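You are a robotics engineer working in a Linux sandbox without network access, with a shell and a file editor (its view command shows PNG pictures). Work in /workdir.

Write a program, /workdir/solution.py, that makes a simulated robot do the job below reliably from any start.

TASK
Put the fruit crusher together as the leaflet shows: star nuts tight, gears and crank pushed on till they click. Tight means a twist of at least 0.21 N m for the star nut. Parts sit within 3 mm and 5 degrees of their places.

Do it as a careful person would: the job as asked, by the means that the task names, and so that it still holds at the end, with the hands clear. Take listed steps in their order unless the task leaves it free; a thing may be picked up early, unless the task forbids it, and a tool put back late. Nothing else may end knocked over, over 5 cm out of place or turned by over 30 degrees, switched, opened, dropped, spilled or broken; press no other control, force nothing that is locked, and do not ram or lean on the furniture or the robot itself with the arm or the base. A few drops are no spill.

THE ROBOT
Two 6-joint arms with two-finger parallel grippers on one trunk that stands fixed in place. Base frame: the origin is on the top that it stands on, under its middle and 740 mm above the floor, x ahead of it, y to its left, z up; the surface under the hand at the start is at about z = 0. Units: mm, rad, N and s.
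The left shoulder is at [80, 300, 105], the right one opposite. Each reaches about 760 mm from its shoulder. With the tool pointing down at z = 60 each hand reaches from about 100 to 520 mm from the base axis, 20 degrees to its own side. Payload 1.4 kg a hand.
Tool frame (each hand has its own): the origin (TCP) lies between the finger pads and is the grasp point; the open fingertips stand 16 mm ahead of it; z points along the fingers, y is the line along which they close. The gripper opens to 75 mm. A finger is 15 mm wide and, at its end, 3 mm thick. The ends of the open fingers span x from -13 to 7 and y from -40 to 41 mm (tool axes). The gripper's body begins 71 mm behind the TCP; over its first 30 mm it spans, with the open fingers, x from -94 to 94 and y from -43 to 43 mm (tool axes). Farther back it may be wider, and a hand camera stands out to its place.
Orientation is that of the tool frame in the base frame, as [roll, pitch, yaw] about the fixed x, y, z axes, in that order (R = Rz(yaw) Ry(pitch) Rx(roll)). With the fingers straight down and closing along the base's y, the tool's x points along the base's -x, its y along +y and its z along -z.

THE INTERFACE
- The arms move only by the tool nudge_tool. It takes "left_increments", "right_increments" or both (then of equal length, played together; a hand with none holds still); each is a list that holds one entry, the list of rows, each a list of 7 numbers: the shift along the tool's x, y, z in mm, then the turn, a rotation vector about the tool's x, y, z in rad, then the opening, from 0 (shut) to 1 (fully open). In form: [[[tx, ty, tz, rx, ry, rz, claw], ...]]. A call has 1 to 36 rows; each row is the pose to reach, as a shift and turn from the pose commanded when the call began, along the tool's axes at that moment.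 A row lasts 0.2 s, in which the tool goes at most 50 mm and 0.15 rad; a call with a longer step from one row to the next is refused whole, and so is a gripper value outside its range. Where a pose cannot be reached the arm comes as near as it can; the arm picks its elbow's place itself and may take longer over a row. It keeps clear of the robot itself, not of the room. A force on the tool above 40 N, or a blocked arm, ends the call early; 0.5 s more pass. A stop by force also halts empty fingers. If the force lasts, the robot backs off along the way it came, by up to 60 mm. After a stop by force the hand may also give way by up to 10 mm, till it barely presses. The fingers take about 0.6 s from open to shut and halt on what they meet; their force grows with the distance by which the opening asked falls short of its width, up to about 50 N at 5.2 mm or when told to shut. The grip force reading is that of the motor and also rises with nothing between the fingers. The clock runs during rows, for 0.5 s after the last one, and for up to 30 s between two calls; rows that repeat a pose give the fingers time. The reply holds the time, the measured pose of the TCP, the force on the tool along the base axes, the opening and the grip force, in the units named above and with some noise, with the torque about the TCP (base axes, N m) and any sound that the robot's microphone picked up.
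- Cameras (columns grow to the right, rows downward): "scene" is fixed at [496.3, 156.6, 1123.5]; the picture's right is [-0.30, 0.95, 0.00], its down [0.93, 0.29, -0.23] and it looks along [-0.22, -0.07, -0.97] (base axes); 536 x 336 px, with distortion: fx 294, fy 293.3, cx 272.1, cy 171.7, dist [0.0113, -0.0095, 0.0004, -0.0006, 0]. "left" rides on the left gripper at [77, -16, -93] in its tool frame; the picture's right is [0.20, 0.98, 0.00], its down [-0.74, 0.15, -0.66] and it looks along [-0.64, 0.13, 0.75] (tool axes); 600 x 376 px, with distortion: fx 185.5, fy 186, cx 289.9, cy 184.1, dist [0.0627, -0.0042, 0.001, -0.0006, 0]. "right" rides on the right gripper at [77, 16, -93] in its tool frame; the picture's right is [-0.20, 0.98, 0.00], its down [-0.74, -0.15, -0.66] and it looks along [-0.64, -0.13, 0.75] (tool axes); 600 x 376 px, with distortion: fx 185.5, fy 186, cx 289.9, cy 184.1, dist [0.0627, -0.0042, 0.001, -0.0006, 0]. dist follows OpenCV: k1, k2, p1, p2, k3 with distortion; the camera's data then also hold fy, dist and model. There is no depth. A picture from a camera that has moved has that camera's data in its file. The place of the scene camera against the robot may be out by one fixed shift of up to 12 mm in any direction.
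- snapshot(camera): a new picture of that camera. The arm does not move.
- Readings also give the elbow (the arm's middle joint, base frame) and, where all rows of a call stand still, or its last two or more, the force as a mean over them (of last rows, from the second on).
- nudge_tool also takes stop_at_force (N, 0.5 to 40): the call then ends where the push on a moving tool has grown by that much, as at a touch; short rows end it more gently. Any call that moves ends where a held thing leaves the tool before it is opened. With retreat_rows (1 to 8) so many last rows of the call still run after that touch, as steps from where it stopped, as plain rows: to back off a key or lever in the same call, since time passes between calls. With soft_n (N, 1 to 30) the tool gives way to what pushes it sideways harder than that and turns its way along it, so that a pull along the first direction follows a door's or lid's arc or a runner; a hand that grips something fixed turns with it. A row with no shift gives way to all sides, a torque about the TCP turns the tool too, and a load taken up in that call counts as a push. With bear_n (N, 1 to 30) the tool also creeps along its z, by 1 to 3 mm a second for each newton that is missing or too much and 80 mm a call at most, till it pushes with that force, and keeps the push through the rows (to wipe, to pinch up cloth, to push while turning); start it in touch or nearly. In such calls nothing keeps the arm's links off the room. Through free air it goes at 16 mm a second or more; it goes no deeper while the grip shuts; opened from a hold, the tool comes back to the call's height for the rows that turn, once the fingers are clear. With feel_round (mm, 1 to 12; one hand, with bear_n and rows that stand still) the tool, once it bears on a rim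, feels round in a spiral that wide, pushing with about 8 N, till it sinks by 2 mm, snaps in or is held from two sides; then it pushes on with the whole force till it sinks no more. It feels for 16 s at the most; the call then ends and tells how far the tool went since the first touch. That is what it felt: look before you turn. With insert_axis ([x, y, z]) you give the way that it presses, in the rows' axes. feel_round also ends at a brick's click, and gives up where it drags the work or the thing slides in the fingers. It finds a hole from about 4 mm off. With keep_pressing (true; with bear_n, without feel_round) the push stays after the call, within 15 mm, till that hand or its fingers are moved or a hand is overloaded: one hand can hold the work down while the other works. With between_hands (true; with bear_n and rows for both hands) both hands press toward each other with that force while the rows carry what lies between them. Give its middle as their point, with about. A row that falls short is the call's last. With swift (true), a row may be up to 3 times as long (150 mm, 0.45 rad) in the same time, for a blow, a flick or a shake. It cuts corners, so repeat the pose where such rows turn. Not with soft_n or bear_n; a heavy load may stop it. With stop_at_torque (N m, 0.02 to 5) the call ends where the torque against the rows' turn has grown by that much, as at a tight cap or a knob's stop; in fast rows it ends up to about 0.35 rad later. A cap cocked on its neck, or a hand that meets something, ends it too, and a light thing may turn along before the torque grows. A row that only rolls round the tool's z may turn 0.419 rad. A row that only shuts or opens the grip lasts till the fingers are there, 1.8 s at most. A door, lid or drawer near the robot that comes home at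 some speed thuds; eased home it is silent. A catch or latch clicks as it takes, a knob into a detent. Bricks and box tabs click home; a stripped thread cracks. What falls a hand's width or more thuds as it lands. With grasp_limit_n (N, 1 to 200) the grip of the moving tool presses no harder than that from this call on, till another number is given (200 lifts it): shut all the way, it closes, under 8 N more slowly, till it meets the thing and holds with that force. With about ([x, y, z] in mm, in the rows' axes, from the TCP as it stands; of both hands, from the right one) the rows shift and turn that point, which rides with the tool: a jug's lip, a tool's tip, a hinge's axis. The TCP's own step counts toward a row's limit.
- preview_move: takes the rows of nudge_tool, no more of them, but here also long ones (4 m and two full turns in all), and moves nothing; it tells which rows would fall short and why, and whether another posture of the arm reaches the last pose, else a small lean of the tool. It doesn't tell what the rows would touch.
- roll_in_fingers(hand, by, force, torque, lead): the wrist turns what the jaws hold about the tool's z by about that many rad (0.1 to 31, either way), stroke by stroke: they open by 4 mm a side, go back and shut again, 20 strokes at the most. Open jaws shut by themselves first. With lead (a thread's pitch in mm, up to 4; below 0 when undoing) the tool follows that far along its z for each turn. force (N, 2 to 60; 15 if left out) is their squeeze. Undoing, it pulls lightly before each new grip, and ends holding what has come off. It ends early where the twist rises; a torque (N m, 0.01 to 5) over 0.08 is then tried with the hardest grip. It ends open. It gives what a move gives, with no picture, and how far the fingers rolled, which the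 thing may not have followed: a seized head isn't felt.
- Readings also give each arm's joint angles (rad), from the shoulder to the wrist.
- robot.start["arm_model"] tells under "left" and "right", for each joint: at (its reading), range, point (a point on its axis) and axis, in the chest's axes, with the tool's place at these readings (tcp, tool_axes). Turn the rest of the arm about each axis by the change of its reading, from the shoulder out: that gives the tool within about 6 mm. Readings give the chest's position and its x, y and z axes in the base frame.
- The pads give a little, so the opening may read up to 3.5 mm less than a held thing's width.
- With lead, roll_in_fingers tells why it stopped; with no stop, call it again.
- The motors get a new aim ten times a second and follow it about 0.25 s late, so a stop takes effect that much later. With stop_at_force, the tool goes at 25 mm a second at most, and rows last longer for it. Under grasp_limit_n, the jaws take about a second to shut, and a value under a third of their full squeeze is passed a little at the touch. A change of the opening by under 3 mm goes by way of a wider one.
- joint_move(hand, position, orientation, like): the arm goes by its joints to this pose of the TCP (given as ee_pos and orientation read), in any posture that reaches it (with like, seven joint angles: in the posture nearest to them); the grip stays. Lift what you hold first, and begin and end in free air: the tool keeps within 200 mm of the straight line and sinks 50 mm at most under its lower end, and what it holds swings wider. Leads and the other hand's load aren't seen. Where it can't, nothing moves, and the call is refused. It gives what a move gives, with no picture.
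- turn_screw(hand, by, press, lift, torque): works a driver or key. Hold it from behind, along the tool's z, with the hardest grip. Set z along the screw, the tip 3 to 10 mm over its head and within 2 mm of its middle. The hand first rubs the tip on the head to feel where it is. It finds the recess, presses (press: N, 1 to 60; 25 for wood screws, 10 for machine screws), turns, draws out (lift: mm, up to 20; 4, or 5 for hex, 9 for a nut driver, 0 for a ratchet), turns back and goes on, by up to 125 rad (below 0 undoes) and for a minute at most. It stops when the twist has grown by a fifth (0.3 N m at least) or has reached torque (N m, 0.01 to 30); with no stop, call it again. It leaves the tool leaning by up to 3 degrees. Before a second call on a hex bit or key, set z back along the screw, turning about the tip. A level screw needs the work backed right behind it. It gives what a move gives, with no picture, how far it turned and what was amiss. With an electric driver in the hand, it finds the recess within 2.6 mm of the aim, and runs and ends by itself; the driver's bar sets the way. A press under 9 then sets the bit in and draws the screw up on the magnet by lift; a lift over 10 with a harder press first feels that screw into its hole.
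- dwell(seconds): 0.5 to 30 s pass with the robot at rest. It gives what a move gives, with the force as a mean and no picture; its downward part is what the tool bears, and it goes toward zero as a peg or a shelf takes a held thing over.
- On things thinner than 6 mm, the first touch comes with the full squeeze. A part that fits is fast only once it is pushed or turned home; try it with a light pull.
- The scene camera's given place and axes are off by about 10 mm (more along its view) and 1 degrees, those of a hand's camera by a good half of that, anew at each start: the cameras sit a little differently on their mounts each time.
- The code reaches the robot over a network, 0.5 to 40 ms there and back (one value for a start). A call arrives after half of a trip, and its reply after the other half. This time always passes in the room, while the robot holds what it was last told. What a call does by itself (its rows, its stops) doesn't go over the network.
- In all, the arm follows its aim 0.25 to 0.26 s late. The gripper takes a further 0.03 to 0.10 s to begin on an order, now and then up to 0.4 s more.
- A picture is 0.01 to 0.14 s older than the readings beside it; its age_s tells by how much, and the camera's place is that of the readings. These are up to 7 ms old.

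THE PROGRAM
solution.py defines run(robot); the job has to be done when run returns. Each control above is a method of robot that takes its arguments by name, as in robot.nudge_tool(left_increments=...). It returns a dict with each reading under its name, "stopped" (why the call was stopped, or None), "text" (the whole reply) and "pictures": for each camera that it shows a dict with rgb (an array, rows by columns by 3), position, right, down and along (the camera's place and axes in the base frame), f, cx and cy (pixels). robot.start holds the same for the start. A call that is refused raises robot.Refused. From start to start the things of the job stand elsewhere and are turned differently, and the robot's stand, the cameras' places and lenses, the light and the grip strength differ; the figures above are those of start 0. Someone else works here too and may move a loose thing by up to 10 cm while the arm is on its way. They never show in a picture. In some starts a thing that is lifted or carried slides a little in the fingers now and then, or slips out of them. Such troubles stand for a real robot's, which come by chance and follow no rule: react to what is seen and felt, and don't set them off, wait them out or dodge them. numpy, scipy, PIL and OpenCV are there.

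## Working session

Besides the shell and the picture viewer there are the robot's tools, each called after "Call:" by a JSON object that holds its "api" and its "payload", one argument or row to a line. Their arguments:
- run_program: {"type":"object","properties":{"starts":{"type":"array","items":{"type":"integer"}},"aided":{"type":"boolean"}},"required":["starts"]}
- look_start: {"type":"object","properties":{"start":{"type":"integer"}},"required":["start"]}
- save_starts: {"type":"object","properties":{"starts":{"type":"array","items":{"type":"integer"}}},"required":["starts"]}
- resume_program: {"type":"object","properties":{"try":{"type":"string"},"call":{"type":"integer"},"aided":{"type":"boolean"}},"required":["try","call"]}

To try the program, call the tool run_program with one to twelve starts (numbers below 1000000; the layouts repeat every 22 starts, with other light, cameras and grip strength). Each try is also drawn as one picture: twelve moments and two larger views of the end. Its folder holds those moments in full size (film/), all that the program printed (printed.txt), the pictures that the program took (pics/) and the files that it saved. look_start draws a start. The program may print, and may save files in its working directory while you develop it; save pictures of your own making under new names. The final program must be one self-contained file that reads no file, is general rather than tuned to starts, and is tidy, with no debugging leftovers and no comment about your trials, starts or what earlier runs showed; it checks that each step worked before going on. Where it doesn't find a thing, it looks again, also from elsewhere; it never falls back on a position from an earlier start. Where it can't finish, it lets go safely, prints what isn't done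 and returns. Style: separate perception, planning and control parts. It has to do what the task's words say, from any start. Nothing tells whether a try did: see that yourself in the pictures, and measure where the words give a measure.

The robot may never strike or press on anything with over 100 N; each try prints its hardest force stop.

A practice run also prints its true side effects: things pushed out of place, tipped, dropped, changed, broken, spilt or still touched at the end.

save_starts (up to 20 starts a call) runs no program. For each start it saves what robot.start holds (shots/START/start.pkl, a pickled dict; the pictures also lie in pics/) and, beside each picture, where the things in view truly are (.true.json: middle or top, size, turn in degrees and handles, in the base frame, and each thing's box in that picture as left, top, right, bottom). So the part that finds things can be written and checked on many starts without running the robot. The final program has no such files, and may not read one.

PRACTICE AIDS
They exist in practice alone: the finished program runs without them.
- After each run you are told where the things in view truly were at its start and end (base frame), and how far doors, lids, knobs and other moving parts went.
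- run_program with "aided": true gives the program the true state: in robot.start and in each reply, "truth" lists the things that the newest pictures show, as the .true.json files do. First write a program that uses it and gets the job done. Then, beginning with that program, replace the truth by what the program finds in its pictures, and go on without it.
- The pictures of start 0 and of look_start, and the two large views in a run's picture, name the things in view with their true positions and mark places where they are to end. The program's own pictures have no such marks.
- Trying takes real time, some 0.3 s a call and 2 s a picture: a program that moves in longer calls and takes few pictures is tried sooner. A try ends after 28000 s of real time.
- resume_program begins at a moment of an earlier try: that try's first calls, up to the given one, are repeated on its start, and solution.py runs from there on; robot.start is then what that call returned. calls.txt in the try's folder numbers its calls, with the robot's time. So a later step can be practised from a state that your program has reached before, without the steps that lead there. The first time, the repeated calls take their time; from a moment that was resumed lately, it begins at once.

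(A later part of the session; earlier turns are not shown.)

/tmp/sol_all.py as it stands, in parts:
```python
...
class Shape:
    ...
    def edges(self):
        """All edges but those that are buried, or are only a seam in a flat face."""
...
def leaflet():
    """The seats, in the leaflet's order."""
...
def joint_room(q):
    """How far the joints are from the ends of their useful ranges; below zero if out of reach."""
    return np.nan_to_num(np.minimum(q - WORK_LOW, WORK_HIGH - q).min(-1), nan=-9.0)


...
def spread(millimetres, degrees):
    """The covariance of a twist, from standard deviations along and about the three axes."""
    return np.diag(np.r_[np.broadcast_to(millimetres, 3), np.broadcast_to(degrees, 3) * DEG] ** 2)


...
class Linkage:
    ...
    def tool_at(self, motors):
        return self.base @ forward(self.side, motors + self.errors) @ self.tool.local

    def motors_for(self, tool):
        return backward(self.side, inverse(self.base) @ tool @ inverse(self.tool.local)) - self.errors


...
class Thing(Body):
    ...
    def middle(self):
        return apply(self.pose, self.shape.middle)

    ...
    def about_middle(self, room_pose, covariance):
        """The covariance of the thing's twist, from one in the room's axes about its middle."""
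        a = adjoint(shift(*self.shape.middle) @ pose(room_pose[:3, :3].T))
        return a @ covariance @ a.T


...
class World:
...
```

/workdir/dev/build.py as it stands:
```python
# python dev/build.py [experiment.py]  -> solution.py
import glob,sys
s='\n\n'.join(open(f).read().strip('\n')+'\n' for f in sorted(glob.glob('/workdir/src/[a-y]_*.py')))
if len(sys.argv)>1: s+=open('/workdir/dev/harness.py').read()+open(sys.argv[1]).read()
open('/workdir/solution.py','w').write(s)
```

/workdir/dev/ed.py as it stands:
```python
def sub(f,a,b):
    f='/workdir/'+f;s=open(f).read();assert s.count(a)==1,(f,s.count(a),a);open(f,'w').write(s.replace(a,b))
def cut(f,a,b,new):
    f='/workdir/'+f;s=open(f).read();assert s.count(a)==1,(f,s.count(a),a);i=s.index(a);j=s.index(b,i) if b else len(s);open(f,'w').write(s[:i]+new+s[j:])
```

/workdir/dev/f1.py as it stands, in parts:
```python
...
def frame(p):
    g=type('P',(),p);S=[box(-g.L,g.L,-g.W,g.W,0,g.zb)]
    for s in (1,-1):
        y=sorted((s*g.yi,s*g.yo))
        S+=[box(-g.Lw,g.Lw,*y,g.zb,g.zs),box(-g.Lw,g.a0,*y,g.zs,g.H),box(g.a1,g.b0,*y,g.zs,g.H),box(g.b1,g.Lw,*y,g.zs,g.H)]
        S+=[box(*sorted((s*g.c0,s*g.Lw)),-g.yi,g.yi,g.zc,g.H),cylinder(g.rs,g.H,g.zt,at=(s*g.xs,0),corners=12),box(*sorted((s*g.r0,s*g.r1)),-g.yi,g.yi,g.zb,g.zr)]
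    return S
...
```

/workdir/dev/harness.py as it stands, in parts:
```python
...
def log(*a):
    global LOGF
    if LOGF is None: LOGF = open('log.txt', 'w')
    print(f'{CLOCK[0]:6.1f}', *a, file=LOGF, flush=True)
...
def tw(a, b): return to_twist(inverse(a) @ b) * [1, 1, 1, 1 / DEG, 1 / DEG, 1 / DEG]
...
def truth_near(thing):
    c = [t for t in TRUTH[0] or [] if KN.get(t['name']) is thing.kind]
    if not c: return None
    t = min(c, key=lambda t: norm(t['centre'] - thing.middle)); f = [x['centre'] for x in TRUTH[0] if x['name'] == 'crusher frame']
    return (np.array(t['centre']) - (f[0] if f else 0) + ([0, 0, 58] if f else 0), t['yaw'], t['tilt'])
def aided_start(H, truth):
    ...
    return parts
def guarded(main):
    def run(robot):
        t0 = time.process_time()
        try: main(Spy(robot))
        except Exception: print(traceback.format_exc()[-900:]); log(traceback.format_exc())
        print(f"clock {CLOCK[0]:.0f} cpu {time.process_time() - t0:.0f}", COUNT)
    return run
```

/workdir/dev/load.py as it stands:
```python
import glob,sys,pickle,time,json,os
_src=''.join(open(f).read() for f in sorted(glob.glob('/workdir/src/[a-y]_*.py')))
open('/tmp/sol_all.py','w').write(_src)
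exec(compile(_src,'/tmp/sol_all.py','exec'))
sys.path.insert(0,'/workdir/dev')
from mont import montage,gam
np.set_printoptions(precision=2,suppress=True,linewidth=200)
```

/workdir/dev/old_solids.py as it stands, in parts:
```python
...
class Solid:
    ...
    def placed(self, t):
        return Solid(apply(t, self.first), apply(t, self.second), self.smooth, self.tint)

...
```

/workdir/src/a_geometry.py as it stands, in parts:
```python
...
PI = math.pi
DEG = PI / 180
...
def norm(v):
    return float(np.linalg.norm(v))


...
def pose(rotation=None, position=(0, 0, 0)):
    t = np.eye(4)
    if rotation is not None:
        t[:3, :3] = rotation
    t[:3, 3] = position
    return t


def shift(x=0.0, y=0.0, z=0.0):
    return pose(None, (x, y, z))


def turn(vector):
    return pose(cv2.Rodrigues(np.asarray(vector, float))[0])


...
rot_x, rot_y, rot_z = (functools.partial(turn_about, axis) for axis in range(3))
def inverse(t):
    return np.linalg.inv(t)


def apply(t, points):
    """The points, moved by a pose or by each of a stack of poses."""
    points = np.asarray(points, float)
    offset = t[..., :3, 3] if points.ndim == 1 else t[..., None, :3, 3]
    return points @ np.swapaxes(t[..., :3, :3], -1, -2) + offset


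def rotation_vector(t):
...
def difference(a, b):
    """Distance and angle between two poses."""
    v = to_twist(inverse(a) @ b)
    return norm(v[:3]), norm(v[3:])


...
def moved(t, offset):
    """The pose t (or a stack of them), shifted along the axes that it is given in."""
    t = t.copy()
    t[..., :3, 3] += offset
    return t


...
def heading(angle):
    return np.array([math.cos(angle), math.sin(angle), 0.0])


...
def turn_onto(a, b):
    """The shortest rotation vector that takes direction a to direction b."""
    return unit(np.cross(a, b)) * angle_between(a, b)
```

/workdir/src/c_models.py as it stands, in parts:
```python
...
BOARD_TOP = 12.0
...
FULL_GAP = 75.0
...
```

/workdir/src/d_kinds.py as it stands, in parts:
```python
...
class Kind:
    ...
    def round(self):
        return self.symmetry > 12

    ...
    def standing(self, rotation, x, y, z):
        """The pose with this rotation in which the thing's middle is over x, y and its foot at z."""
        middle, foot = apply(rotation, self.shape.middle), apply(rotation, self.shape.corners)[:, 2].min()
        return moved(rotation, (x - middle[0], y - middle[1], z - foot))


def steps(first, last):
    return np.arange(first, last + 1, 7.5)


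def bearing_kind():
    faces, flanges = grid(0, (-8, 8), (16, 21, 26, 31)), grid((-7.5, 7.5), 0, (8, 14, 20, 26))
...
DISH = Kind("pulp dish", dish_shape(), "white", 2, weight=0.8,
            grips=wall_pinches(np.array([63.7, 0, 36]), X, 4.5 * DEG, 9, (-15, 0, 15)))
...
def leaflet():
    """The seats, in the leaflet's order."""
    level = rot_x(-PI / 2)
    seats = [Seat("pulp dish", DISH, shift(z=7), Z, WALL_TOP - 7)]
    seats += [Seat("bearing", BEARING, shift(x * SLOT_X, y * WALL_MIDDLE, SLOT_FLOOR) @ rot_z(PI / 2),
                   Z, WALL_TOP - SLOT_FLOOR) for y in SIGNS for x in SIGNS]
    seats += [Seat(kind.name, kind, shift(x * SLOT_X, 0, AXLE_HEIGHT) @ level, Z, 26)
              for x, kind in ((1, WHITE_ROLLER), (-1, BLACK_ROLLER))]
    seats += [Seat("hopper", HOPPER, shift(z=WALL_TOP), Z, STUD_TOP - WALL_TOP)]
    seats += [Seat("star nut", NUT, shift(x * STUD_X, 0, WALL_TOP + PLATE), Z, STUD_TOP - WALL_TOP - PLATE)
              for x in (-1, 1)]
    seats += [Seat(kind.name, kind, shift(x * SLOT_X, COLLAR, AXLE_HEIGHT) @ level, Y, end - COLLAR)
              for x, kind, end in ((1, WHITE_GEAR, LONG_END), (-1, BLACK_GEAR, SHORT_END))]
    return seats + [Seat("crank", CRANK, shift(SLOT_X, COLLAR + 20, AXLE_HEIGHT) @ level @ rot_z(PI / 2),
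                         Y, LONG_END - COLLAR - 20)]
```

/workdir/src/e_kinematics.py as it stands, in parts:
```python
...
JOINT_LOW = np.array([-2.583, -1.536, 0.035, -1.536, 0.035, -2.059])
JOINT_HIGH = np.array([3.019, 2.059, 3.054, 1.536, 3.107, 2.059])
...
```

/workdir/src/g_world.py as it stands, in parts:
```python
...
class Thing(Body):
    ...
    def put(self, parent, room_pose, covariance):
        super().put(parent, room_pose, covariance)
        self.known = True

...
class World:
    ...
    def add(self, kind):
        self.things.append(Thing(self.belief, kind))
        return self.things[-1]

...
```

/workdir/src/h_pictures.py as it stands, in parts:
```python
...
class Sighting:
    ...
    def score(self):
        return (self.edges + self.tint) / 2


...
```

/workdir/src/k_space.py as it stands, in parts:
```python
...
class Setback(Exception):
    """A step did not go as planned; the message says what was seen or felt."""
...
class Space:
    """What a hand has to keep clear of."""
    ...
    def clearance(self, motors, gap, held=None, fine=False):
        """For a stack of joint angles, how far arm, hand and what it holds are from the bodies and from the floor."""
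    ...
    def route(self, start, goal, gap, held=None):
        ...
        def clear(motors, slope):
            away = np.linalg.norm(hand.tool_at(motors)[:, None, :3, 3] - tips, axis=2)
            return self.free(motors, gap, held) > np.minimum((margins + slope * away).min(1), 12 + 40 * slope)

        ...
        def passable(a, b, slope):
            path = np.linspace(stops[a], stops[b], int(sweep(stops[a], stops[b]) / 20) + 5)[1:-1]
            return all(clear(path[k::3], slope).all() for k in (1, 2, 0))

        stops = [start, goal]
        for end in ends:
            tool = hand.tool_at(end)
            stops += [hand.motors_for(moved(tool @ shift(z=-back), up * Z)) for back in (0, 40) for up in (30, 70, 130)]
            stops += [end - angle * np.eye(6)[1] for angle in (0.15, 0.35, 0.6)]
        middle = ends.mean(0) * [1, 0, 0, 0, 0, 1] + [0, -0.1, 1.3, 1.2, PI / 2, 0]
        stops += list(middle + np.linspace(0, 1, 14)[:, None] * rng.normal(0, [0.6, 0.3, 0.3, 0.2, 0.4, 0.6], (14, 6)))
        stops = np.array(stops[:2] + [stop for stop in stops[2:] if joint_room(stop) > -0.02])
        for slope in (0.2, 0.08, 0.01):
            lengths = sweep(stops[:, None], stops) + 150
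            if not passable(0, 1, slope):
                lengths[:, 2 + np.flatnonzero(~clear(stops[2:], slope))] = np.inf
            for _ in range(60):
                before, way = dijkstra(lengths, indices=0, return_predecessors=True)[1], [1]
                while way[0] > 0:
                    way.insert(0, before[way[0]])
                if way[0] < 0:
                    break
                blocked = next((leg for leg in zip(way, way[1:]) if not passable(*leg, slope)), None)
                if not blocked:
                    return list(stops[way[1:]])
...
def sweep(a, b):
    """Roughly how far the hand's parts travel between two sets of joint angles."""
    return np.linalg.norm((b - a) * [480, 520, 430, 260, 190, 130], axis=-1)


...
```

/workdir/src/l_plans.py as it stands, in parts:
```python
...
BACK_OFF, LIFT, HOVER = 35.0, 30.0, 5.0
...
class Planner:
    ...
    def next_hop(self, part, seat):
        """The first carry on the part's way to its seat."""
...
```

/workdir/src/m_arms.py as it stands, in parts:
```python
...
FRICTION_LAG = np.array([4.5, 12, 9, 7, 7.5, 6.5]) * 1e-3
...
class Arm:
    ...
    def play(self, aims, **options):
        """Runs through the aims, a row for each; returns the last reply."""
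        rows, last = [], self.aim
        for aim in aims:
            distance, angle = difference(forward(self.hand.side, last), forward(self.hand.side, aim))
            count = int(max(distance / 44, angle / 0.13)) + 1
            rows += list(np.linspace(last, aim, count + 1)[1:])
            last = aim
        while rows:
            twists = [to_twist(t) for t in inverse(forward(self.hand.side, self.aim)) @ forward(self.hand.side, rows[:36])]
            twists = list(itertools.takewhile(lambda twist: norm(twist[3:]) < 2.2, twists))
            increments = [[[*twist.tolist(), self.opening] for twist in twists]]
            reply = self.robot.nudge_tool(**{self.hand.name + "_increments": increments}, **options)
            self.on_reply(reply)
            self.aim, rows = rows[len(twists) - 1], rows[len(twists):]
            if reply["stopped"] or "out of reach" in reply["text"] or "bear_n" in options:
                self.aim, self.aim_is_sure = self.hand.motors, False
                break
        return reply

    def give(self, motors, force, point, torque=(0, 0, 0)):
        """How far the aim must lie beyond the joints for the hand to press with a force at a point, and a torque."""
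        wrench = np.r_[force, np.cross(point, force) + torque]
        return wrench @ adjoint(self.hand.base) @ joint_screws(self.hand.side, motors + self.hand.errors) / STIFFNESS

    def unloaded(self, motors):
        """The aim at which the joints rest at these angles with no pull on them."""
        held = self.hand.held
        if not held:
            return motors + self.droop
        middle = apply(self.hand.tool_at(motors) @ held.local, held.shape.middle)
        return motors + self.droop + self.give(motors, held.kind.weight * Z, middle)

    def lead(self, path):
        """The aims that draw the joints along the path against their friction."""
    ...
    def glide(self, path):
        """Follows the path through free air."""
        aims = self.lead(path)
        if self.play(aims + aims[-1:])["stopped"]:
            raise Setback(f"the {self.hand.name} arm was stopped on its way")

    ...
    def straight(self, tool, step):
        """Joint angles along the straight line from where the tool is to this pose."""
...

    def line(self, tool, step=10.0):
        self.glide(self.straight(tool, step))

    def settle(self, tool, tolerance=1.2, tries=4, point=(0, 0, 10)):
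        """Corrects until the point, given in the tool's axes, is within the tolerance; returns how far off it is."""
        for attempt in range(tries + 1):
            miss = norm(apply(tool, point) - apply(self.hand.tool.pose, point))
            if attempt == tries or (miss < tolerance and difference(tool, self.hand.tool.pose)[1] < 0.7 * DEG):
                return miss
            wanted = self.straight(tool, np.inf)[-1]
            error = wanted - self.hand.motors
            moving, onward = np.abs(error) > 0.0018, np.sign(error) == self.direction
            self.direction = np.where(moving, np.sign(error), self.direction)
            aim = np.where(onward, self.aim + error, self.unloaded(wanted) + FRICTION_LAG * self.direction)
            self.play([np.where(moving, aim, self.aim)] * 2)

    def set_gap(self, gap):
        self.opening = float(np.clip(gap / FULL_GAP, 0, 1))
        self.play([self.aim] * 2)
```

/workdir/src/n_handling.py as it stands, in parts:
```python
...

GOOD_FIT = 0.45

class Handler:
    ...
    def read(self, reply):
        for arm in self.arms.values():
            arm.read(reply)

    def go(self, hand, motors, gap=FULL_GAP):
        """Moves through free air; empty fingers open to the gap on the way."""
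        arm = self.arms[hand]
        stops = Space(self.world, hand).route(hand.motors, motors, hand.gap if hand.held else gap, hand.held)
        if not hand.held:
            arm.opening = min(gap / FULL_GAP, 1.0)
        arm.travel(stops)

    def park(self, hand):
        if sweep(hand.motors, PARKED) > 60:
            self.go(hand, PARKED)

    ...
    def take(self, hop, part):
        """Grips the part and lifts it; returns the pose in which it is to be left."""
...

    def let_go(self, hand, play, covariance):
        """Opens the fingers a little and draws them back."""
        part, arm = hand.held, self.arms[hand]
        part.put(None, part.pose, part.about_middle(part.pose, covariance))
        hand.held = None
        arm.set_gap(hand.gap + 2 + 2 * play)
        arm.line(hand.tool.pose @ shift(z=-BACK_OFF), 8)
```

View /workdir/out/a.png

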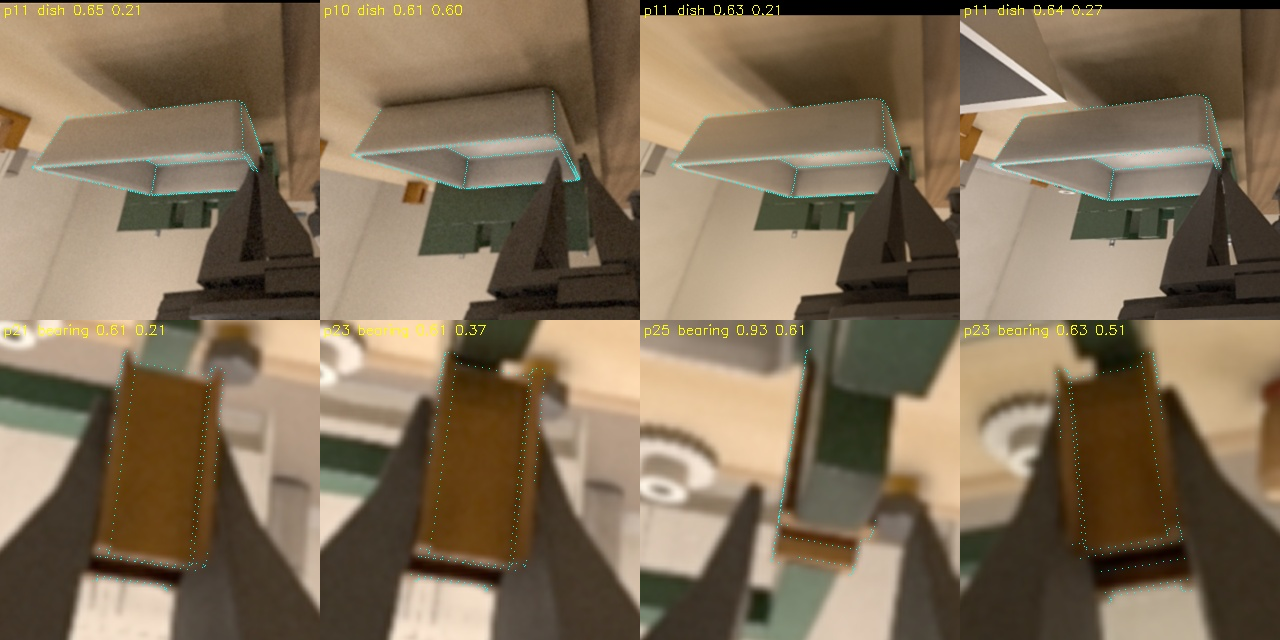

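```bash
cd /workdir && export OMP_NUM_THREADS=1 OPENBLAS_NUM_THREADS=1 && cat > dev/n1.py <<'EOF'
from worlds import *
for Fy in (-40,10,60,110):
    W=World();W.board.put(None,shift(330,Fy+10,12),spread(1,.1));W.frame.put(None,shift(290,Fy,12),spread(1,.1))
    for h in W.hands: h.read(np.array([-.5,-.3,1.6,1.3,1.57,0]),np.zeros(6));h.foot.parent.local=shift(z=105)
    S=leaflet()
    for s in S[:8]: W.add(s.kind).put(None,W.frame.pose@s.local,spread(1,1))
    for s in S[8:10]:
        print('Fy',Fy,'stud',s.local[0,3])
        for h in W.hands:
            sp=Space(W,h,other_arm=False);o=h.name+': '
            for depth in (8,12):
              for lean in (0,8,15,22,30):
                yaws=np.arange(-180,180,5)*DEG;ok=np.ones(len(yaws),bool)
                for z in (0,8):
                    # pad point (1,0,16-depth/2) at nut height 23-depth/2
                    g=shift(z=23-depth/2+z)@rot_y(PI-lean*DEG)@shift(2,0,-(16-depth/2))
                    T=W.frame.pose@s.local@rot_z(yaws)@g;q=h.motors_for(T);ok&=joint_room(q)>.04
                    if ok.any(): ok[ok]=sp.clearance(q[ok],27.5+9,fine=True)[0]>2.0
                runs=[];k=0
                d=np.r_[ok,ok];best=(0,0)
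                for i in range(len(ok)):
                    n=0
                    while n<len(ok) and d[i+n]: n+=1
                    best=max(best,(n,i))
                o+=f'd{depth}l{lean}:{best[0]*5}@{best[1]*5-180} ' if best[0] else ''
            print('  ',o)
EOF
cd dev && python n1.py
```

```text
Fy -40 stud -95.0
   left: d8l0:5@170 d8l8:10@-135 d8l15:35@-20 d8l22:25@-10 d8l30:55@-85 d12l0:20@170 d12l8:25@-145 d12l15:15@-5 d12l22:30@-15 d12l30:50@-80 
   right: d8l0:75@115 d8l8:40@130 d8l15:45@-20 d8l22:55@0 d8l30:75@15 d12l0:100@90 d12l8:50@125 d12l15:15@-5 d12l22:25@0 d12l30:70@15 
Fy -40 stud 95.0
   left: d8l22:10@-10 d8l30:15@-105 d12l22:20@-15 d12l30:10@-105 
   right: d8l15:55@-15 d8l22:25@-10 d8l30:20@95 d12l15:50@-20 d12l22:30@-10 d12l30:15@100 
Fy 10 stud -95.0
   left: d8l0:70@175 d8l8:35@-160 d8l15:45@-20 d8l22:40@-50 d8l30:65@-85 d12l0:95@175 d12l8:50@-170 d12l15:15@-5 d12l22:20@5 d12l30:60@-80 
   right: d8l0:40@150 d8l8:30@130 d8l15:40@-15 d8l22:30@25 d8l30:60@30 d12l0:55@135 d12l8:40@125 d12l15:15@-5 d12l22:25@-20 d12l30:55@30 
Fy 10 stud 95.0
   left: d8l15:40@-35 d8l22:25@-10 d8l30:20@-110 d12l15:30@-25 d12l22:30@-15 d12l30:15@-110 
   right: d8l15:20@20 d8l22:25@-10 d8l30:20@95 d12l15:15@15 d12l22:30@-10 d12l30:15@100 
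Fy 60 stud -95.0
   left: d8l0:75@175 d8l8:40@-165 d8l15:45@-20 d8l22:80@-50 d8l30:85@-85 d12l0:100@175 d12l8:50@-170 d12l15:15@-5 d12l22:45@-20 d12l30:80@-80 
   right: d8l15:25@0 d8l22:60@-5 d8l30:50@40 d12l8:15@90 d12l15:15@-5 d12l22:30@-5 d12l30:45@40 
Fy 60 stud 95.0
   left: d8l15:65@-35 d8l22:25@-10 d8l30:20@-110 d12l15:55@-25 d12l22:30@-15 d12l30:15@-110 
   right: d8l30:10@95 d12l30:10@100 
Fy 110 stud -95.0
   left: d8l0:70@-180 d8l8:30@-155 d8l15:45@-20 d8l22:85@-50 d8l30:115@-85 d12l0:95@-180 d12l8:40@-160 d12l15:15@-5 d12l22:45@-20 d12l30:110@-80 
   right: d8l15:15@80 d8l22:45@10 d8l30:85@5 d12l22:15@10 d12l30:85@0 
Fy 110 stud 95.0
   left: d8l8:80@-50 d8l15:75@-35 d8l22:25@-10 d8l30:20@-110 d12l0:5@90 d12l8:95@-55 d12l15:55@-25 d12l22:30@-15 d12l30:15@-110 
   right: 
```

```bash
cd /workdir
python - <<'EOF'
import sys;sys.path.insert(0,'dev')
from ed import *
sub('src/h_pictures.py','''        return (self.edges + self.tint) / 2
''','''        return 0.7 * self.edges + 0.3 * self.tint
''')
cut('src/m_arms.py','''    def line(self, tool''',None,'''    def line(self, tool, step=10.0):
        self.glide(self.straight(tool, step))

    def press(self, path, force, point, torque=(0, 0, 0)):
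        """Follows the path while a force builds up at a point that is given in the tool's axes."""
        path = list(path) + [path[-1]] * max(int(norm(force) / 4) + 1 - len(path), 0)
        shares = np.minimum(np.arange(1, len(path) + 1) / (int(norm(force) / 4) + 1), 1)
        aims = [aim + share * self.give(motors, force, apply(self.hand.tool_at(motors), point), torque)
                for aim, motors, share in zip(self.lead(path), path, shares)]
        return self.play(aims + aims[-1:])

    def relax(self):
        """Eases the aim back to where the joints are, so that the hand presses on nothing."""
        aim = self.unloaded(self.hand.motors)
        self.play(np.linspace(self.aim, aim, int(sweep(self.aim, aim) / 15) + 2)[1:])

    def settle(self, tool, tolerance=1.2, tries=4, point=(0, 0, 10), free=np.zeros(3)):
        """Corrects until the point, given in the tool's axes, is within the tolerance, but for the free direction."""
        for _ in range(tries):
            miss = apply(tool, point) - apply(self.hand.tool.pose, point)
            aside = miss - 0.8 * free * (miss @ free)
            if norm(aside) < tolerance and difference(tool, self.hand.tool.pose)[1] < 0.8 * DEG:
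                return
            wanted = self.straight(moved(tool, aside - miss), np.inf)[-1]
            error = wanted - self.hand.motors
            moving, onward = np.abs(error) > 0.0018, np.sign(error) == self.direction
            self.direction = np.where(moving, np.sign(error), self.direction)
            aim = np.where(onward, self.aim + error, self.unloaded(wanted) + FRICTION_LAG * self.direction)
            self.play([np.where(moving, aim, self.aim)] * 2)

    def set_gap(self, gap, **options):
        self.opening = float(np.clip(gap / FULL_GAP, 0, 1))
        self.play([self.aim] * 2, **options)
''')
sub('src/n_handling.py','GOOD_FIT = 0.45','GOOD_FIT = 0.42')
cut('src/n_handling.py','''    def let_go(''',None,'''    def let_go(self, hand, play, covariance):
        """Opens the fingers a little and draws them back."""
        part, arm = hand.held, self.arms[hand]
        part.put(None, part.pose, part.about_middle(part.pose, covariance))
        hand.held = None
        arm.set_gap(hand.gap + 2 + 2 * play)
        arm.line(hand.tool.pose @ shift(z=-BACK_OFF), 8)

    def set_down(self, hop, goal):
        """Leaves the part on the board, to take it up in another way."""
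        hand, arm, part = hop.hand, self.arms[hop.hand], hop.hand.held
        self.go(hand, hand.motors_for(moved(goal, LIFT * Z) @ inverse(part.local)))
        if part not in self.look(hand, part):
            raise Setback(f"the {part.kind.name} is no longer in the hand")
        arm.line(moved(goal, 6 * Z) @ inverse(part.local), 8)
        arm.line(moved(goal, -3 * Z) @ inverse(part.local), 3)
        arm.relax()
        landed = part.kind.at_rest(part.pose, BOARD_TOP)
        self.let_go(hand, hop.drop_play, spread(2, 3))
        part.put(None, landed, part.about_middle(landed, spread((3, 3, 0.5), (1.5, 1.5, 8))))
        if part not in self.look(hand, part):
            raise Setback(f"the {part.kind.name} did not stay where it was put")
''')
sub('src/d_kinds.py','''        return moved(rotation, (x - middle[0], y - middle[1], z - foot))
''','''        return moved(rotation, (x - middle[0], y - middle[1], z - foot))

    def at_rest(self, placed, z):
        """The pose in which the thing comes to rest when it is let go on a level surface."""
        ups = placed[:3, :3] @ np.array([(rest @ s)[2, :3] for rest in self.rests for s in self.symmetries]).T
        rotation = turn(turn_onto(ups[:, ups[2].argmax()], Z)) @ pose(placed[:3, :3])
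        return self.standing(rotation, *apply(placed, self.shape.middle)[:2], z)
''')
sub('src/d_kinds.py','level, Z, 26)','level, Z, 40)')
EOF
cat > src/o_mounting.py <<'EOF'
# ======================================================================
# Control III: bringing a part onto its seat
# ======================================================================

class Fitting:
    """Lowers or pushes the part that a hand holds onto its seat."""

    BITE = 4.0

    def __init__(self, handler, hop, seat, goal):
        self.handler, self.seat, self.play, self.frame = handler, seat, hop.drop_play, handler.world.frame
        self.hand, self.arm, self.part = hop.hand, handler.arms[hop.hand], hop.hand.held
        self.goal = inverse(self.frame.pose) @ goal

    @property
    def outward(self):
        return self.frame.pose[:3, :3] @ self.seat.outward

    @property
    def out(self):
        """How far the part still has to go."""
        return (inverse(self.frame.pose) @ self.part.pose - self.seat.local)[:3, 3] @ self.seat.outward

    def tool(self, out):
        """The tool's pose when the part is that far out of its seat."""
        spare = (self.goal - self.seat.local)[:3, 3] @ self.seat.outward
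        return self.frame.pose @ moved(self.goal, (out - spare) * self.seat.outward) @ inverse(self.part.local)

    def look(self):
        if self.part not in self.handler.look(self.hand, self.part):
            raise Setback(f"the {self.seat.name} is no longer in the hand")

    def push(self, out, force, step):
        return self.arm.press(self.arm.straight(self.tool(out), step), -force * self.outward, self.part.local[:3, 3])

    def approach(self):
        self.handler.go(self.hand, self.hand.motors_for(self.tool(self.seat.travel + 20)))
        self.look()

    def align(self):
        self.arm.line(self.tool(self.seat.travel + HOVER), 6)
        self.look()
        self.arm.settle(self.tool(self.seat.travel + HOVER - 1), 0.8, 3, self.part.local[:3, 3], self.outward)

    def enter(self):
        """Gets the part past the rim of its seat, feeling round for the way in if need be."""
        for _ in range(3):
            self.align()
            self.push(self.seat.travel - 2 * self.BITE, 1, 2)
            if self.out > self.seat.travel - self.BITE:
                axis = self.hand.tool.pose[:3, :3].T @ -self.outward
                self.arm.play([self.arm.aim] * 3, bear_n=5, feel_round=3, insert_axis=axis.tolist())
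            if self.out < self.seat.travel - self.BITE:
                return
            self.arm.line(self.tool(self.seat.travel + 12), 4)
            self.look()
        raise Setback(f"the {self.seat.name} does not go in")

    def bring_home(self):
        spare = (self.goal - self.seat.local)[:3, 3] @ self.seat.outward
        self.push(spare - 2, 2 * (spare < 1), 5)
        self.arm.relax()

    def release(self):
        self.handler.let_go(self.hand, self.play, spread(1, 1))
        turns = self.frame.pose @ self.seat.local @ self.part.kind.symmetries
        seated = max(turns, key=lambda t: np.trace(t[:3, :3].T @ self.part.pose[:3, :3]))
        self.part.put(self.frame, seated, self.part.about_middle(seated, spread(1.2, 1.5)))
        self.handler.look(self.hand, self.part)

    def run(self):
        self.approach()
        self.enter()
        self.bring_home()
        self.release()


class DishFitting(Fitting):
    def enter(self):
        self.align()
        self.arm.line(self.tool(20), 12)
        self.look()
EOF
cat >> dev/harness.py <<'EOF'
# ---- checkpoints for resume_program
def _statics():
    S = {}
    for n, v in list(globals().items()):
        if isinstance(v, (type, Kind, Shape)): S[n] = v
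        if isinstance(v, Kind):
            S[n + '.shape'] = v.shape
            for i, g in enumerate(v.grips): S[f'{n}.g{i}'] = g
    return S
def save_state(name, robot, obj):
    ids = {id(v): n for n, v in _statics().items()}; ids[id(robot)] = 'robot'
    class P(pickle.Pickler):
        def persistent_id(s, o): return ids.get(id(o))
    with open(f'state_{name}.pkl', 'wb') as f: P(f).dump(obj)
    log('STATE', name, 'call', COUNT['calls'])
def load_state(path, robot):
    S = _statics(); S['robot'] = robot
    class U(pickle.Unpickler):
        def persistent_load(s, n): return S[n]
    return U(open(path, 'rb')).load()
def traced(cls, names, say):
    for n in names:
        def make(f, n):
            def g(self, *a, **k):
                r = f(self, *a, **k); log(f' {n}', *[x for x in a if isinstance(x, (int, float))], *say(self)); return r
            return g
        if n in vars(cls): setattr(cls, n, make(vars(cls)[n], n))
def fit_say(F):
    r = F.handler.robot.last; n = F.hand.name
    return (inverse(F.frame.pose) @ F.part.pose)[:3, 3] - F.seat.local[:3, 3], rotation_vector(inverse(F.frame.pose) @ F.part.pose @ inverse(F.goal)) / DEG, 'F', np.array(r[n + '_wrist_force']), 'gap', F.hand.gap, truth_near(F.part)
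EOF
cat > dev/x2.py <<'EOF'
for c in (Fitting, DishFitting): traced(c, 'look push align enter bring_home release'.split(), fit_say)
def fill(H, seat, parts):
    W = H.world
    for k in range(5):
        hops = []
        for p in parts:
            if p.kind is seat.kind:
                try: hops.append((H.planner.next_hop(p, seat), p))
                except Setback as e: log(e)
                if hops and hops[-1][0].cost < 7: break
        hop, part = min(hops, key=lambda h: h[0].cost)
        log('==', seat.name, hop.hand.name, part.middle, 'grip', hop.grip.tool[:3, 2], hop.grip.tool[:3, 3], 'final', hop.final, round(hop.cost, 1))
        goal = H.take(hop, part); log('gap', hop.hand.gap, 'inhand', tw(inverse(hop.grip.tool), part.local), truth_near(part))
        if hop.final:
            parts.remove(part); seat.part = part
            (DishFitting if seat.kind is DISH else Fitting)(H, hop, seat, goal).run(); return
        H.set_down(hop, goal); log('set down', part.middle, truth_near(part))
def main(robot):
    H = Handler(robot); W = H.world; parts = aided_start(H, robot.start['truth']); seats = leaflet()
    for i, seat in enumerate(seats[:8]):
        fill(H, seat, parts); save_state(i, robot, (H, parts, seats))
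    for h in W.hands: H.park(h)
    save_state('end', robot, (H, parts, seats))
run = guarded(main)
EOF
export OMP_NUM_THREADS=1 OPENBLAS_NUM_THREADS=1; python dev/build.py dev/x2.py && python dev/mock.py 12 13 5 8 7 10 && grep == /tmp/mock/log.txt | cut -c1-150 | head -24
```

```text
ave_state(i, robot, (H, parts, seats))
    ~~~~^^^^^^^^^^^^^^^^
  File "/workdir/solution.py", line 1977, in fill
    (DishFitting if seat.kind is DISH else Fitting)(H, hop, seat, goal).run(); return
    ~~~~~~~~~~~~~~~~~~~~~~~~~~~~~~~~~~~~~~~~~~~~~~~~~~~~~~~~~~~~~~~~~~~~~~~^^
  File "/workdir/solution.py", line 1841, in run
    self.approach()
    ~~~~~~~~~~~~~^^
  File "/workdir/solution.py", line 1806, in approach
    self.handler.go(self.hand, self.hand.motors_for(self.tool(self.seat.travel + 20)))
    ~~~~~~~~~~~~~~~^^^^^^^^^^^^^^^^^^^^^^^^^^^^^^^^^^^^^^^^^^^^^^^^^^^^^^^^^^^^^^^^^^^
  File "/workdir/solution.py", line 1702, in go
    stops = Space(self.world, hand).route(hand.motors, motors, hand.gap if hand.held else gap, hand.held)
  File "/workdir/solution.py", line 1332, in route
    raise Setback(f"no free way for the {hand.name} arm")
sol.Setback: no free way for the left arm

clock 245 cpu 14 {'calls': 184, 'pics': 58}
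ave_state(i, robot, (H, parts, seats))
    ~~~~^^^^^^^^^^^^^^^^
  File "/workdir/solution.py", line 1977, in fill
    (DishFitting if seat.kind is DISH else Fitting)(H, hop, seat, goal).run(); return
    ~~~~~~~~~~~~~~~~~~~~~~~~~~~~~~~~~~~~~~~~~~~~~~~~~~~~~~~~~~~~~~~~~~~~~~~^^
  File "/workdir/solution.py", line 1841, in run
    self.approach()
    ~~~~~~~~~~~~~^^
  File "/workdir/solution.py", line 1806, in approach
    self.handler.go(self.hand, self.hand.motors_for(self.tool(self.seat.travel + 20)))
    ~~~~~~~~~~~~~~~^^^^^^^^^^^^^^^^^^^^^^^^^^^^^^^^^^^^^^^^^^^^^^^^^^^^^^^^^^^^^^^^^^^
  File "/workdir/solution.py", line 1702, in go
    stops = Space(self.world, hand).route(hand.motors, motors, hand.gap if hand.held else gap, hand.held)
  File "/workdir/solution.py", line 1332, in route
    raise Setback(f"no free way for the {hand.name} arm")
sol.Setback: no free way for the left arm

clock 256 cpu 14 {'calls': 366, 'pics': 116}
workdir/solution.py", line 1635, in travel
    self.glide(path[:-1] + [before + share * (last - before) for share in (0.7, 0.92, 1.0)])
    ~~~~~~~~~~^^^^^^^^^^^^^^^^^^^^^^^^^^^^^^^^^^^^^^^^^^^^^^^^^^^^^^^^^^^^^^^^^^^^^^^^^^^^^^
  File "/workdir/solution.py", line 1624, in glide
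    if self.play(aims + aims[-1:])["stopped"]:
       ~~~~~~~~~^^^^^^^^^^^^^^^^^^
  File "/workdir/solution.py", line 1590, in play
    reply = self.robot.nudge_tool(**{self.hand.name + "_increments": increments}, **options)
  File "/workdir/solution.py", line 1867, in call
    r = getattr(s.robot, name)(**kw); COUNT['calls'] += 1
  File "/workdir/dev/mock.py", line 29, in nudge_tool
    q=backward(SIDES[h],s.C[h]@D);assert ((q>JOINT_LOW)&(q<JOINT_HIGH)).all(),('reach',q)
                                         ~~~~~~~~~~~~~~~~~~~~~~~~~~~~~~~~~~^^
AssertionError: ('reach', array([1.1, 0.6, 0.9, 1.5, 1.8, 1. ]))

clock 93 cpu 4 {'calls': 435, 'pics': 140}
ave_state(i, robot, (H, parts, seats))
    ~~~~^^^^^^^^^^^^^^^^
  File "/workdir/solution.py", line 1977, in fill
    (DishFitting if seat.kind is DISH else Fitting)(H, hop, seat, goal).run(); return
    ~~~~~~~~~~~~~~~~~~~~~~~~~~~~~~~~~~~~~~~~~~~~~~~~~~~~~~~~~~~~~~~~~~~~~~~^^
  File "/workdir/solution.py", line 1841, in run
    self.approach()
    ~~~~~~~~~~~~~^^
  File "/workdir/solution.py", line 1806, in approach
    self.handler.go(self.hand, self.hand.motors_for(self.tool(self.seat.travel + 20)))
    ~~~~~~~~~~~~~~~^^^^^^^^^^^^^^^^^^^^^^^^^^^^^^^^^^^^^^^^^^^^^^^^^^^^^^^^^^^^^^^^^^^
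  File "/workdir/solution.py", line 1702, in go
    stops = Space(self.world, hand).route(hand.motors, motors, hand.gap if hand.held else gap, hand.held)
  File "/workdir/solution.py", line 1332, in route
    raise Setback(f"no free way for the {hand.name} arm")
sol.Setback: no free way for the left arm

clock 211 cpu 10 {'calls': 587, 'pics': 188}
ave_state(i, robot, (H, parts, seats))
    ~~~~^^^^^^^^^^^^^^^^
  File "/workdir/solution.py", line 1977, in fill
    (DishFitting if seat.kind is DISH else Fitting)(H, hop, seat, goal).run(); return
    ~~~~~~~~~~~~~~~~~~~~~~~~~~~~~~~~~~~~~~~~~~~~~~~~~~~~~~~~~~~~~~~~~~~~~~~^^
  File "/workdir/solution.py", line 1841, in run
    self.approach()
    ~~~~~~~~~~~~~^^
  File "/workdir/solution.py", line 1806, in approach
    self.handler.go(self.hand, self.hand.motors_for(self.tool(self.seat.travel + 20)))
    ~~~~~~~~~~~~~~~^^^^^^^^^^^^^^^^^^^^^^^^^^^^^^^^^^^^^^^^^^^^^^^^^^^^^^^^^^^^^^^^^^^
  File "/workdir/solution.py", line 1702, in go
    stops = Space(self.world, hand).route(hand.motors, motors, hand.gap if hand.held else gap, hand.held)
  File "/workdir/solution.py", line 1332, in route
    raise Setback(f"no free way for the {hand.name} arm")
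sol.Setback: no free way for the left arm

clock 238 cpu 11 {'calls': 758, 'pics': 241}
ave_state(i, robot, (H, parts, seats))
    ~~~~^^^^^^^^^^^^^^^^
  File "/workdir/solution.py", line 1977, in fill
    (DishFitting if seat.kind is DISH else Fitting)(H, hop, seat, goal).run(); return
    ~~~~~~~~~~~~~~~~~~~~~~~~~~~~~~~~~~~~~~~~~~~~~~~~~~~~~~~~~~~~~~~~~~~~~~~^^
  File "/workdir/solution.py", line 1841, in run
    self.approach()
    ~~~~~~~~~~~~~^^
  File "/workdir/solution.py", line 1806, in approach
    self.handler.go(self.hand, self.hand.motors_for(self.tool(self.seat.travel + 20)))
    ~~~~~~~~~~~~~~~^^^^^^^^^^^^^^^^^^^^^^^^^^^^^^^^^^^^^^^^^^^^^^^^^^^^^^^^^^^^^^^^^^^
  File "/workdir/solution.py", line 1702, in go
    stops = Space(self.world, hand).route(hand.motors, motors, hand.gap if hand.held else gap, hand.held)
  File "/workdir/solution.py", line 1332, in route
    raise Setback(f"no free way for the {hand.name} arm")
sol.Setback: no free way for the left arm

clock 225 cpu 12 {'calls': 920, 'pics': 294}
  30.0 == pulp dish right [ 250. -140.   30.] grip [-0.1  0.3 -1. ] [ 64.  -20.5  39.4] final True 7.4
  56.3 == bearing right [ 485. -236.   29.] grip [ 0.  -0.4 -0.9] [ 0.   6.8 21.7] final True 5.8
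  80.7 == bearing right [ 484. -308.   29.] grip [ 0.  -0.4 -0.9] [ 0.   6.8 21.7] final True 5.5
 107.0 == bearing right [494. -93.  29.] grip [ 0.3  0.  -1. ] [-6.1  0.  22.4] final False 9.4
 127.1 == bearing right [ 441.1 -139.7   29. ] grip [ 0.  -0.3 -1. ] [ 0.   5.8 21.9] final True 5.1
 151.4 == bearing left [135.  35.  17.] grip [ 0.1  0.  -1. ] [ 5.8  0.  24.8] final False 10.8
 183.2 == bearing left [380.5 223.2  29. ] grip [ 0.  -0.4 -0.9] [ 0.   6.8 21.7] final True 5.4
 208.4 == white roller left [214. 209.  32.] grip [ 0.  -1.  -0.3] [0.  6.7 8.9] final True 4.2
 237.1 == black roller left [299. 200.  32.] grip [ 0.  -1.  -0.3] [ 0.  10.1  7.8] final True 8.1
  31.0 == pulp dish right [250. -40.  30.] grip [-0.1 -0.5 -0.9] [63.9  3.6 38.8] final True 6.9
  58.4 == bearing left [429. -53.  29.] grip [ 0.  -0.5 -0.9] [ 0.   4.3 21. ] final True 6.1
  94.8 == bearing left [367. -87.  29.] grip [ 0.  -0.4 -0.9] [ 0.   6.8 21.7] final True 7.3
 122.5 == bearing right [ 325. -284.   29.] grip [-0.4  0.  -0.9] [-5.7  0.  27.5] final False 10.7
 149.6 == bearing right [400.2 -39.1  29. ] grip [ 0.  -0.4 -0.9] [ 0.   6.8 21.7] final True 5.4
 173.6 == bearing left [437.  37.  29.] grip [-0.5  0.  -0.9] [-8.4  0.  24.4] final False 13.0
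 196.2 == bearing left [420.2 -41.3  29. ] grip [ 0.  -0.3 -1. ] [ 0.   5.8 21.9] final True 5.2
 221.4 == white roller left [214. 309.  32.] grip [ 0. -1.  0.] [0. 6. 5.] final True 3.9
 247.9 == black roller left [299. 300.  32.] grip [ 0.  -1.  -0.3] [ 0.  10.1  7.8] final True 8.2
  30.0 == pulp dish right [ 250. -140.   30.] grip [-0.1  0.5 -0.9] [63.9 -3.6 38.8] final True 7.0
  56.2 == bearing right [ 491. -373.   29.] grip [ 0.  -0.4 -0.9] [ 0.   6.8 21.7] final True 5.8
  82.2 == bearing right [458. -20.  29.] grip [ 0.  -0.3 -1. ] [ 0.   5.8 21.9] final True 6.5
  30.0 == pulp dish right [ 250. -140.   30.] grip [-0.1 -0.5 -0.9] [ 63.9 -11.4  38.8] final True 7.2
  57.4 == bearing right [ 525. -306.   17.] grip [ 0.  -0.4 -0.9] [ 0.   6.8 21.7] final True 6.3
  85.2 == bearing right [ 511. -234.   17.] grip [ 0.   0.4 -0.9] [ 0.   5.3 29. ] final True 6.1
```

```bash
cd /workdir && python - <<'EOF'
import sys;sys.path.insert(0,'dev')
from ed import *
sub('src/m_arms.py','''        for aim in aims:
            distance''','''        for aim in np.clip(aims, JOINT_LOW + 0.005, JOINT_HIGH - 0.005):
            distance''')
sub('dev/harness.py',"print(traceback.format_exc()[-900:])","print(short_trace())")
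sub('dev/harness.py',"def guarded(main):","""def short_trace():
    import sys; t, e, tb = sys.exc_info(); return ' > '.join(f'{f.name}:{f.lineno}' for f in traceback.extract_tb(tb)[1:]) + f' {t.__name__} {e}'
def guarded(main):""")
EOF
cat > /tmp/dbg.py <<'EOF'
_r=Space.route
def route(s,a,b,gap,held=None):
    try: return _r(s,a,b,gap,held)
    except Setback:
        print('route',a*57.3,b*57.3,s.clearance(np.array([a,b]),gap,held));raise
Space.route=route
EOF
export OMP_NUM_THREADS=1 OPENBLAS_NUM_THREADS=1; cat dev/x2.py /tmp/dbg.py > /tmp/x.py; python dev/build.py /tmp/x.py && python dev/mock.py 12 5
```

```text
route [ 23.3  -3.9 117.7  58.7  76.1 -66. ] [ 67.8  -0.4 101.3  51.5 110.2 -31.3] (array([21. , 18.5]), array([ 33.2, 122.8]))
main:1984 > fill:1979 > run:1841 > approach:1806 > go:1702 > route:1990 > route:1332 Setback no free way for the left arm
clock 245 cpu 15 {'calls': 184, 'pics': 58}
route [ 23.5  -3.8 117.6  58.7  76.1 -65.8] [ 67.8  -0.4 101.3  51.5 110.2 -31.3] (array([21. , 18.5]), array([ 33.2, 122.8]))
main:1984 > fill:1979 > run:1841 > approach:1806 > go:1702 > route:1990 > route:1332 Setback no free way for the left arm
clock 197 cpu 8 {'calls': 330, 'pics': 106}
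```

```bash
cd /workdir && sed -i 's/for _ in range(60):/for _ in range(400):/' src/k_space.py && export OMP_NUM_THREADS=1 OPENBLAS_NUM_THREADS=1; cat dev/x2.py /tmp/dbg.py > /tmp/x.py; python dev/build.py /tmp/x.py && python dev/mock.py 12 5 13 8 7 10; grep -E "==.*(hopper|black)" /tmp/mock/log.txt | cut -c1-150
```

```text
route [ 23.3  -3.9 117.7  58.7  76.1 -66. ] [ 67.8  -0.4 101.3  51.5 110.2 -31.3] (array([21. , 18.5]), array([ 33.2, 122.8]))
main:1984 > fill:1979 > run:1841 > approach:1806 > go:1702 > route:1990 > route:1332 Setback no free way for the left arm
clock 245 cpu 16 {'calls': 184, 'pics': 58}
route [ 23.5  -3.8 117.6  58.7  76.1 -65.8] [ 67.8  -0.4 101.3  51.5 110.2 -31.3] (array([21. , 18.5]), array([ 33.2, 122.8]))
main:1984 > fill:1979 > run:1841 > approach:1806 > go:1702 > route:1990 > route:1332 Setback no free way for the left arm
clock 197 cpu 7 {'calls': 330, 'pics': 106}
route [  0.7  -6.8 120.3  65.1  74.8 -89.4] [ 57.6 -20.6 118.2  52.1 105.3 -40.7] (array([21. , 18.5]), array([ 33.1, 122.8]))
main:1984 > fill:1979 > run:1841 > approach:1806 > go:1702 > route:1990 > route:1332 Setback no free way for the left arm
clock 256 cpu 14 {'calls': 512, 'pics': 164}
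route [ 23.3  -3.9 117.7  58.7  76.1 -66. ] [ 67.8  -0.4 101.3  51.5 110.2 -31.3] (array([21. , 18.5]), array([ 33.2, 122.8]))
main:1984 > fill:1979 > run:1841 > approach:1806 > go:1702 > route:1990 > route:1332 Setback no free way for the left arm
clock 211 cpu 9 {'calls': 664, 'pics': 212}
route [ 23.3  -3.9 117.7  58.7  76.1 -66. ] [ 67.8  -0.4 101.3  51.5 110.2 -31.3] (array([21. , 18.5]), array([ 33.2, 122.8]))
main:1984 > fill:1979 > run:1841 > approach:1806 > go:1702 > route:1990 > route:1332 Setback no free way for the left arm
clock 238 cpu 9 {'calls': 835, 'pics': 265}
route [ 32.7   0.6 113.3  56.3  77.1 -56.5] [ 70.9  10.1  89.7  53.7 111.5 -28.3] (array([19.8, 18.5]), array([ 33.4, 122.8]))
main:1984 > fill:1979 > run:1841 > approach:1806 > go:1702 > route:1990 > route:1332 Setback no free way for the left arm
clock 225 cpu 10 {'calls': 997, 'pics': 318}
 237.1 == black roller left [299. 200.  32.] grip [ 0.  -1.  -0.3] [ 0.  10.1  7.8] final True 8.1
 188.9 == black roller left [299. 199.  32.] grip [ 0.  -1.  -0.3] [ 0.  10.1  7.8] final True 8.1
 247.9 == black roller left [299. 300.  32.] grip [ 0.  -1.  -0.3] [ 0.  10.1  7.8] final True 8.2
 202.9 == black roller left [299. 200.  32.] grip [ 0.  -1.  -0.3] [ 0.  10.1  7.8] final True 8.1
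 229.5 == black roller left [299. 200.  32.] grip [ 0.  -1.  -0.3] [ 0.  10.1  7.8] final True 8.1
 216.8 == black roller left [299. 150.  32.] grip [ 0.  -1.  -0.3] [ 0.  10.1  7.8] final True 8.1
```

```bash
cd /workdir && cat > /tmp/dbg.py <<'EOF'
_r=Space.route
def route(s,a,b,gap,held=None):
    try: return _r(s,a,b,gap,held)
    except Setback:
        h=s.hand
        print(s.clearance(np.linspace(a,b,12),gap,held))
        for e in (a,b):
            q=np.array([h.motors_for(moved(h.tool_at(e),up*Z)) for up in (0,30,70,130)]);print(h.tool_at(e)[:3,3],joint_room(q)*57,s.clearance(q,gap,held)[0])
        raise
Space.route=route
EOF
export OMP_NUM_THREADS=1 OPENBLAS_NUM_THREADS=1; cat dev/x2.py /tmp/dbg.py > /tmp/x.py; python dev/build.py /tmp/x.py && python dev/mock.py 5
```

```text
(array([ 21. ,  11. ,  -2.2,   0.5,  -3.9,  -8.8, -12.3, -14.7,  -5.6,  -0.9,   9.1,  18.5]), array([ 33.2,  37.4,  42.1,  47.7,  54.1,  61.5,  69.7,  78.8,  88.6,  99.3, 110.7, 122.8]))
[301.  195.1  74.7] [29.2 22.3 13.2 -0.5] [21.   3.6 24.  30. ]
[262.9  17.5 162.8] [36.3 29.5 20.1  4.1] [18.5 30.  30.  30. ]
main:1984 > fill:1979 > run:1841 > approach:1806 > go:1702 > route:1990 > route:1332 Setback no free way for the left arm
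clock 197 cpu 7 {'calls': 146, 'pics': 48}
```

```bash
cd /workdir && python - <<'EOF'
import sys;sys.path.insert(0,'dev')
from ed import *
sub('src/k_space.py',"min(1), 12 + 40 * slope)","min(1), 6 + 70 * slope)")
sub('src/k_space.py','''            stops += [end - angle''','''            stops += [hand.motors_for(moved(tool, 40 * heading(k * PI / 2) + 80 * Z)) for k in range(4)]
            stops += [end - angle''')
sub('src/k_space.py',"for slope in (0.2, 0.08, 0.01):","for slope in (0.2, 0.1, 0.01):")
EOF
export OMP_NUM_THREADS=1 OPENBLAS_NUM_THREADS=1; cat dev/x2.py /tmp/dbg.py > /tmp/x.py; python dev/build.py /tmp/x.py && python dev/mock.py 5 12 13 8 7 10 ; grep -E "==.*(hopper)" /tmp/mock/log.txt | cut -c1-150;  python dev/build.py dev/x2.py
```

```text
clock 268 cpu 7 {'calls': 201, 'pics': 61}
clock 316 cpu 15 {'calls': 440, 'pics': 132}
clock 334 cpu 19 {'calls': 678, 'pics': 203}
clock 283 cpu 9 {'calls': 885, 'pics': 264}
clock 309 cpu 12 {'calls': 1111, 'pics': 330}
clock 295 cpu 15 {'calls': 1328, 'pics': 396}
 213.4 == hopper right [ 301. -384.   46.] grip [-0.3 -0.3 -0.9] [53.1  5.2 61.6] final True 3.7
 259.8 == hopper right [ 258. -324.   46.] grip [-0.3 -0.3 -0.9] [ 5.2 64.9 61.6] final True 3.8
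 273.3 == hopper right [ 280. -190.   46.] grip [-0.3 -0.3 -0.9] [ 5.2 64.9 61.6] final True 3.8
 227.0 == hopper right [ 265. -321.   46.] grip [-0.3 -0.3 -0.9] [ 5.2 64.9 61.6] final True 3.8
 253.2 == hopper right [ 292. -383.   46.] grip [-0.3 -0.3 -0.9] [53.1  5.2 61.6] final True 3.7
 240.1 == hopper right [ 280. -340.   46.] grip [-0.3 -0.3 -0.9] [ 5.2 64.9 61.6] final True 3.8
```

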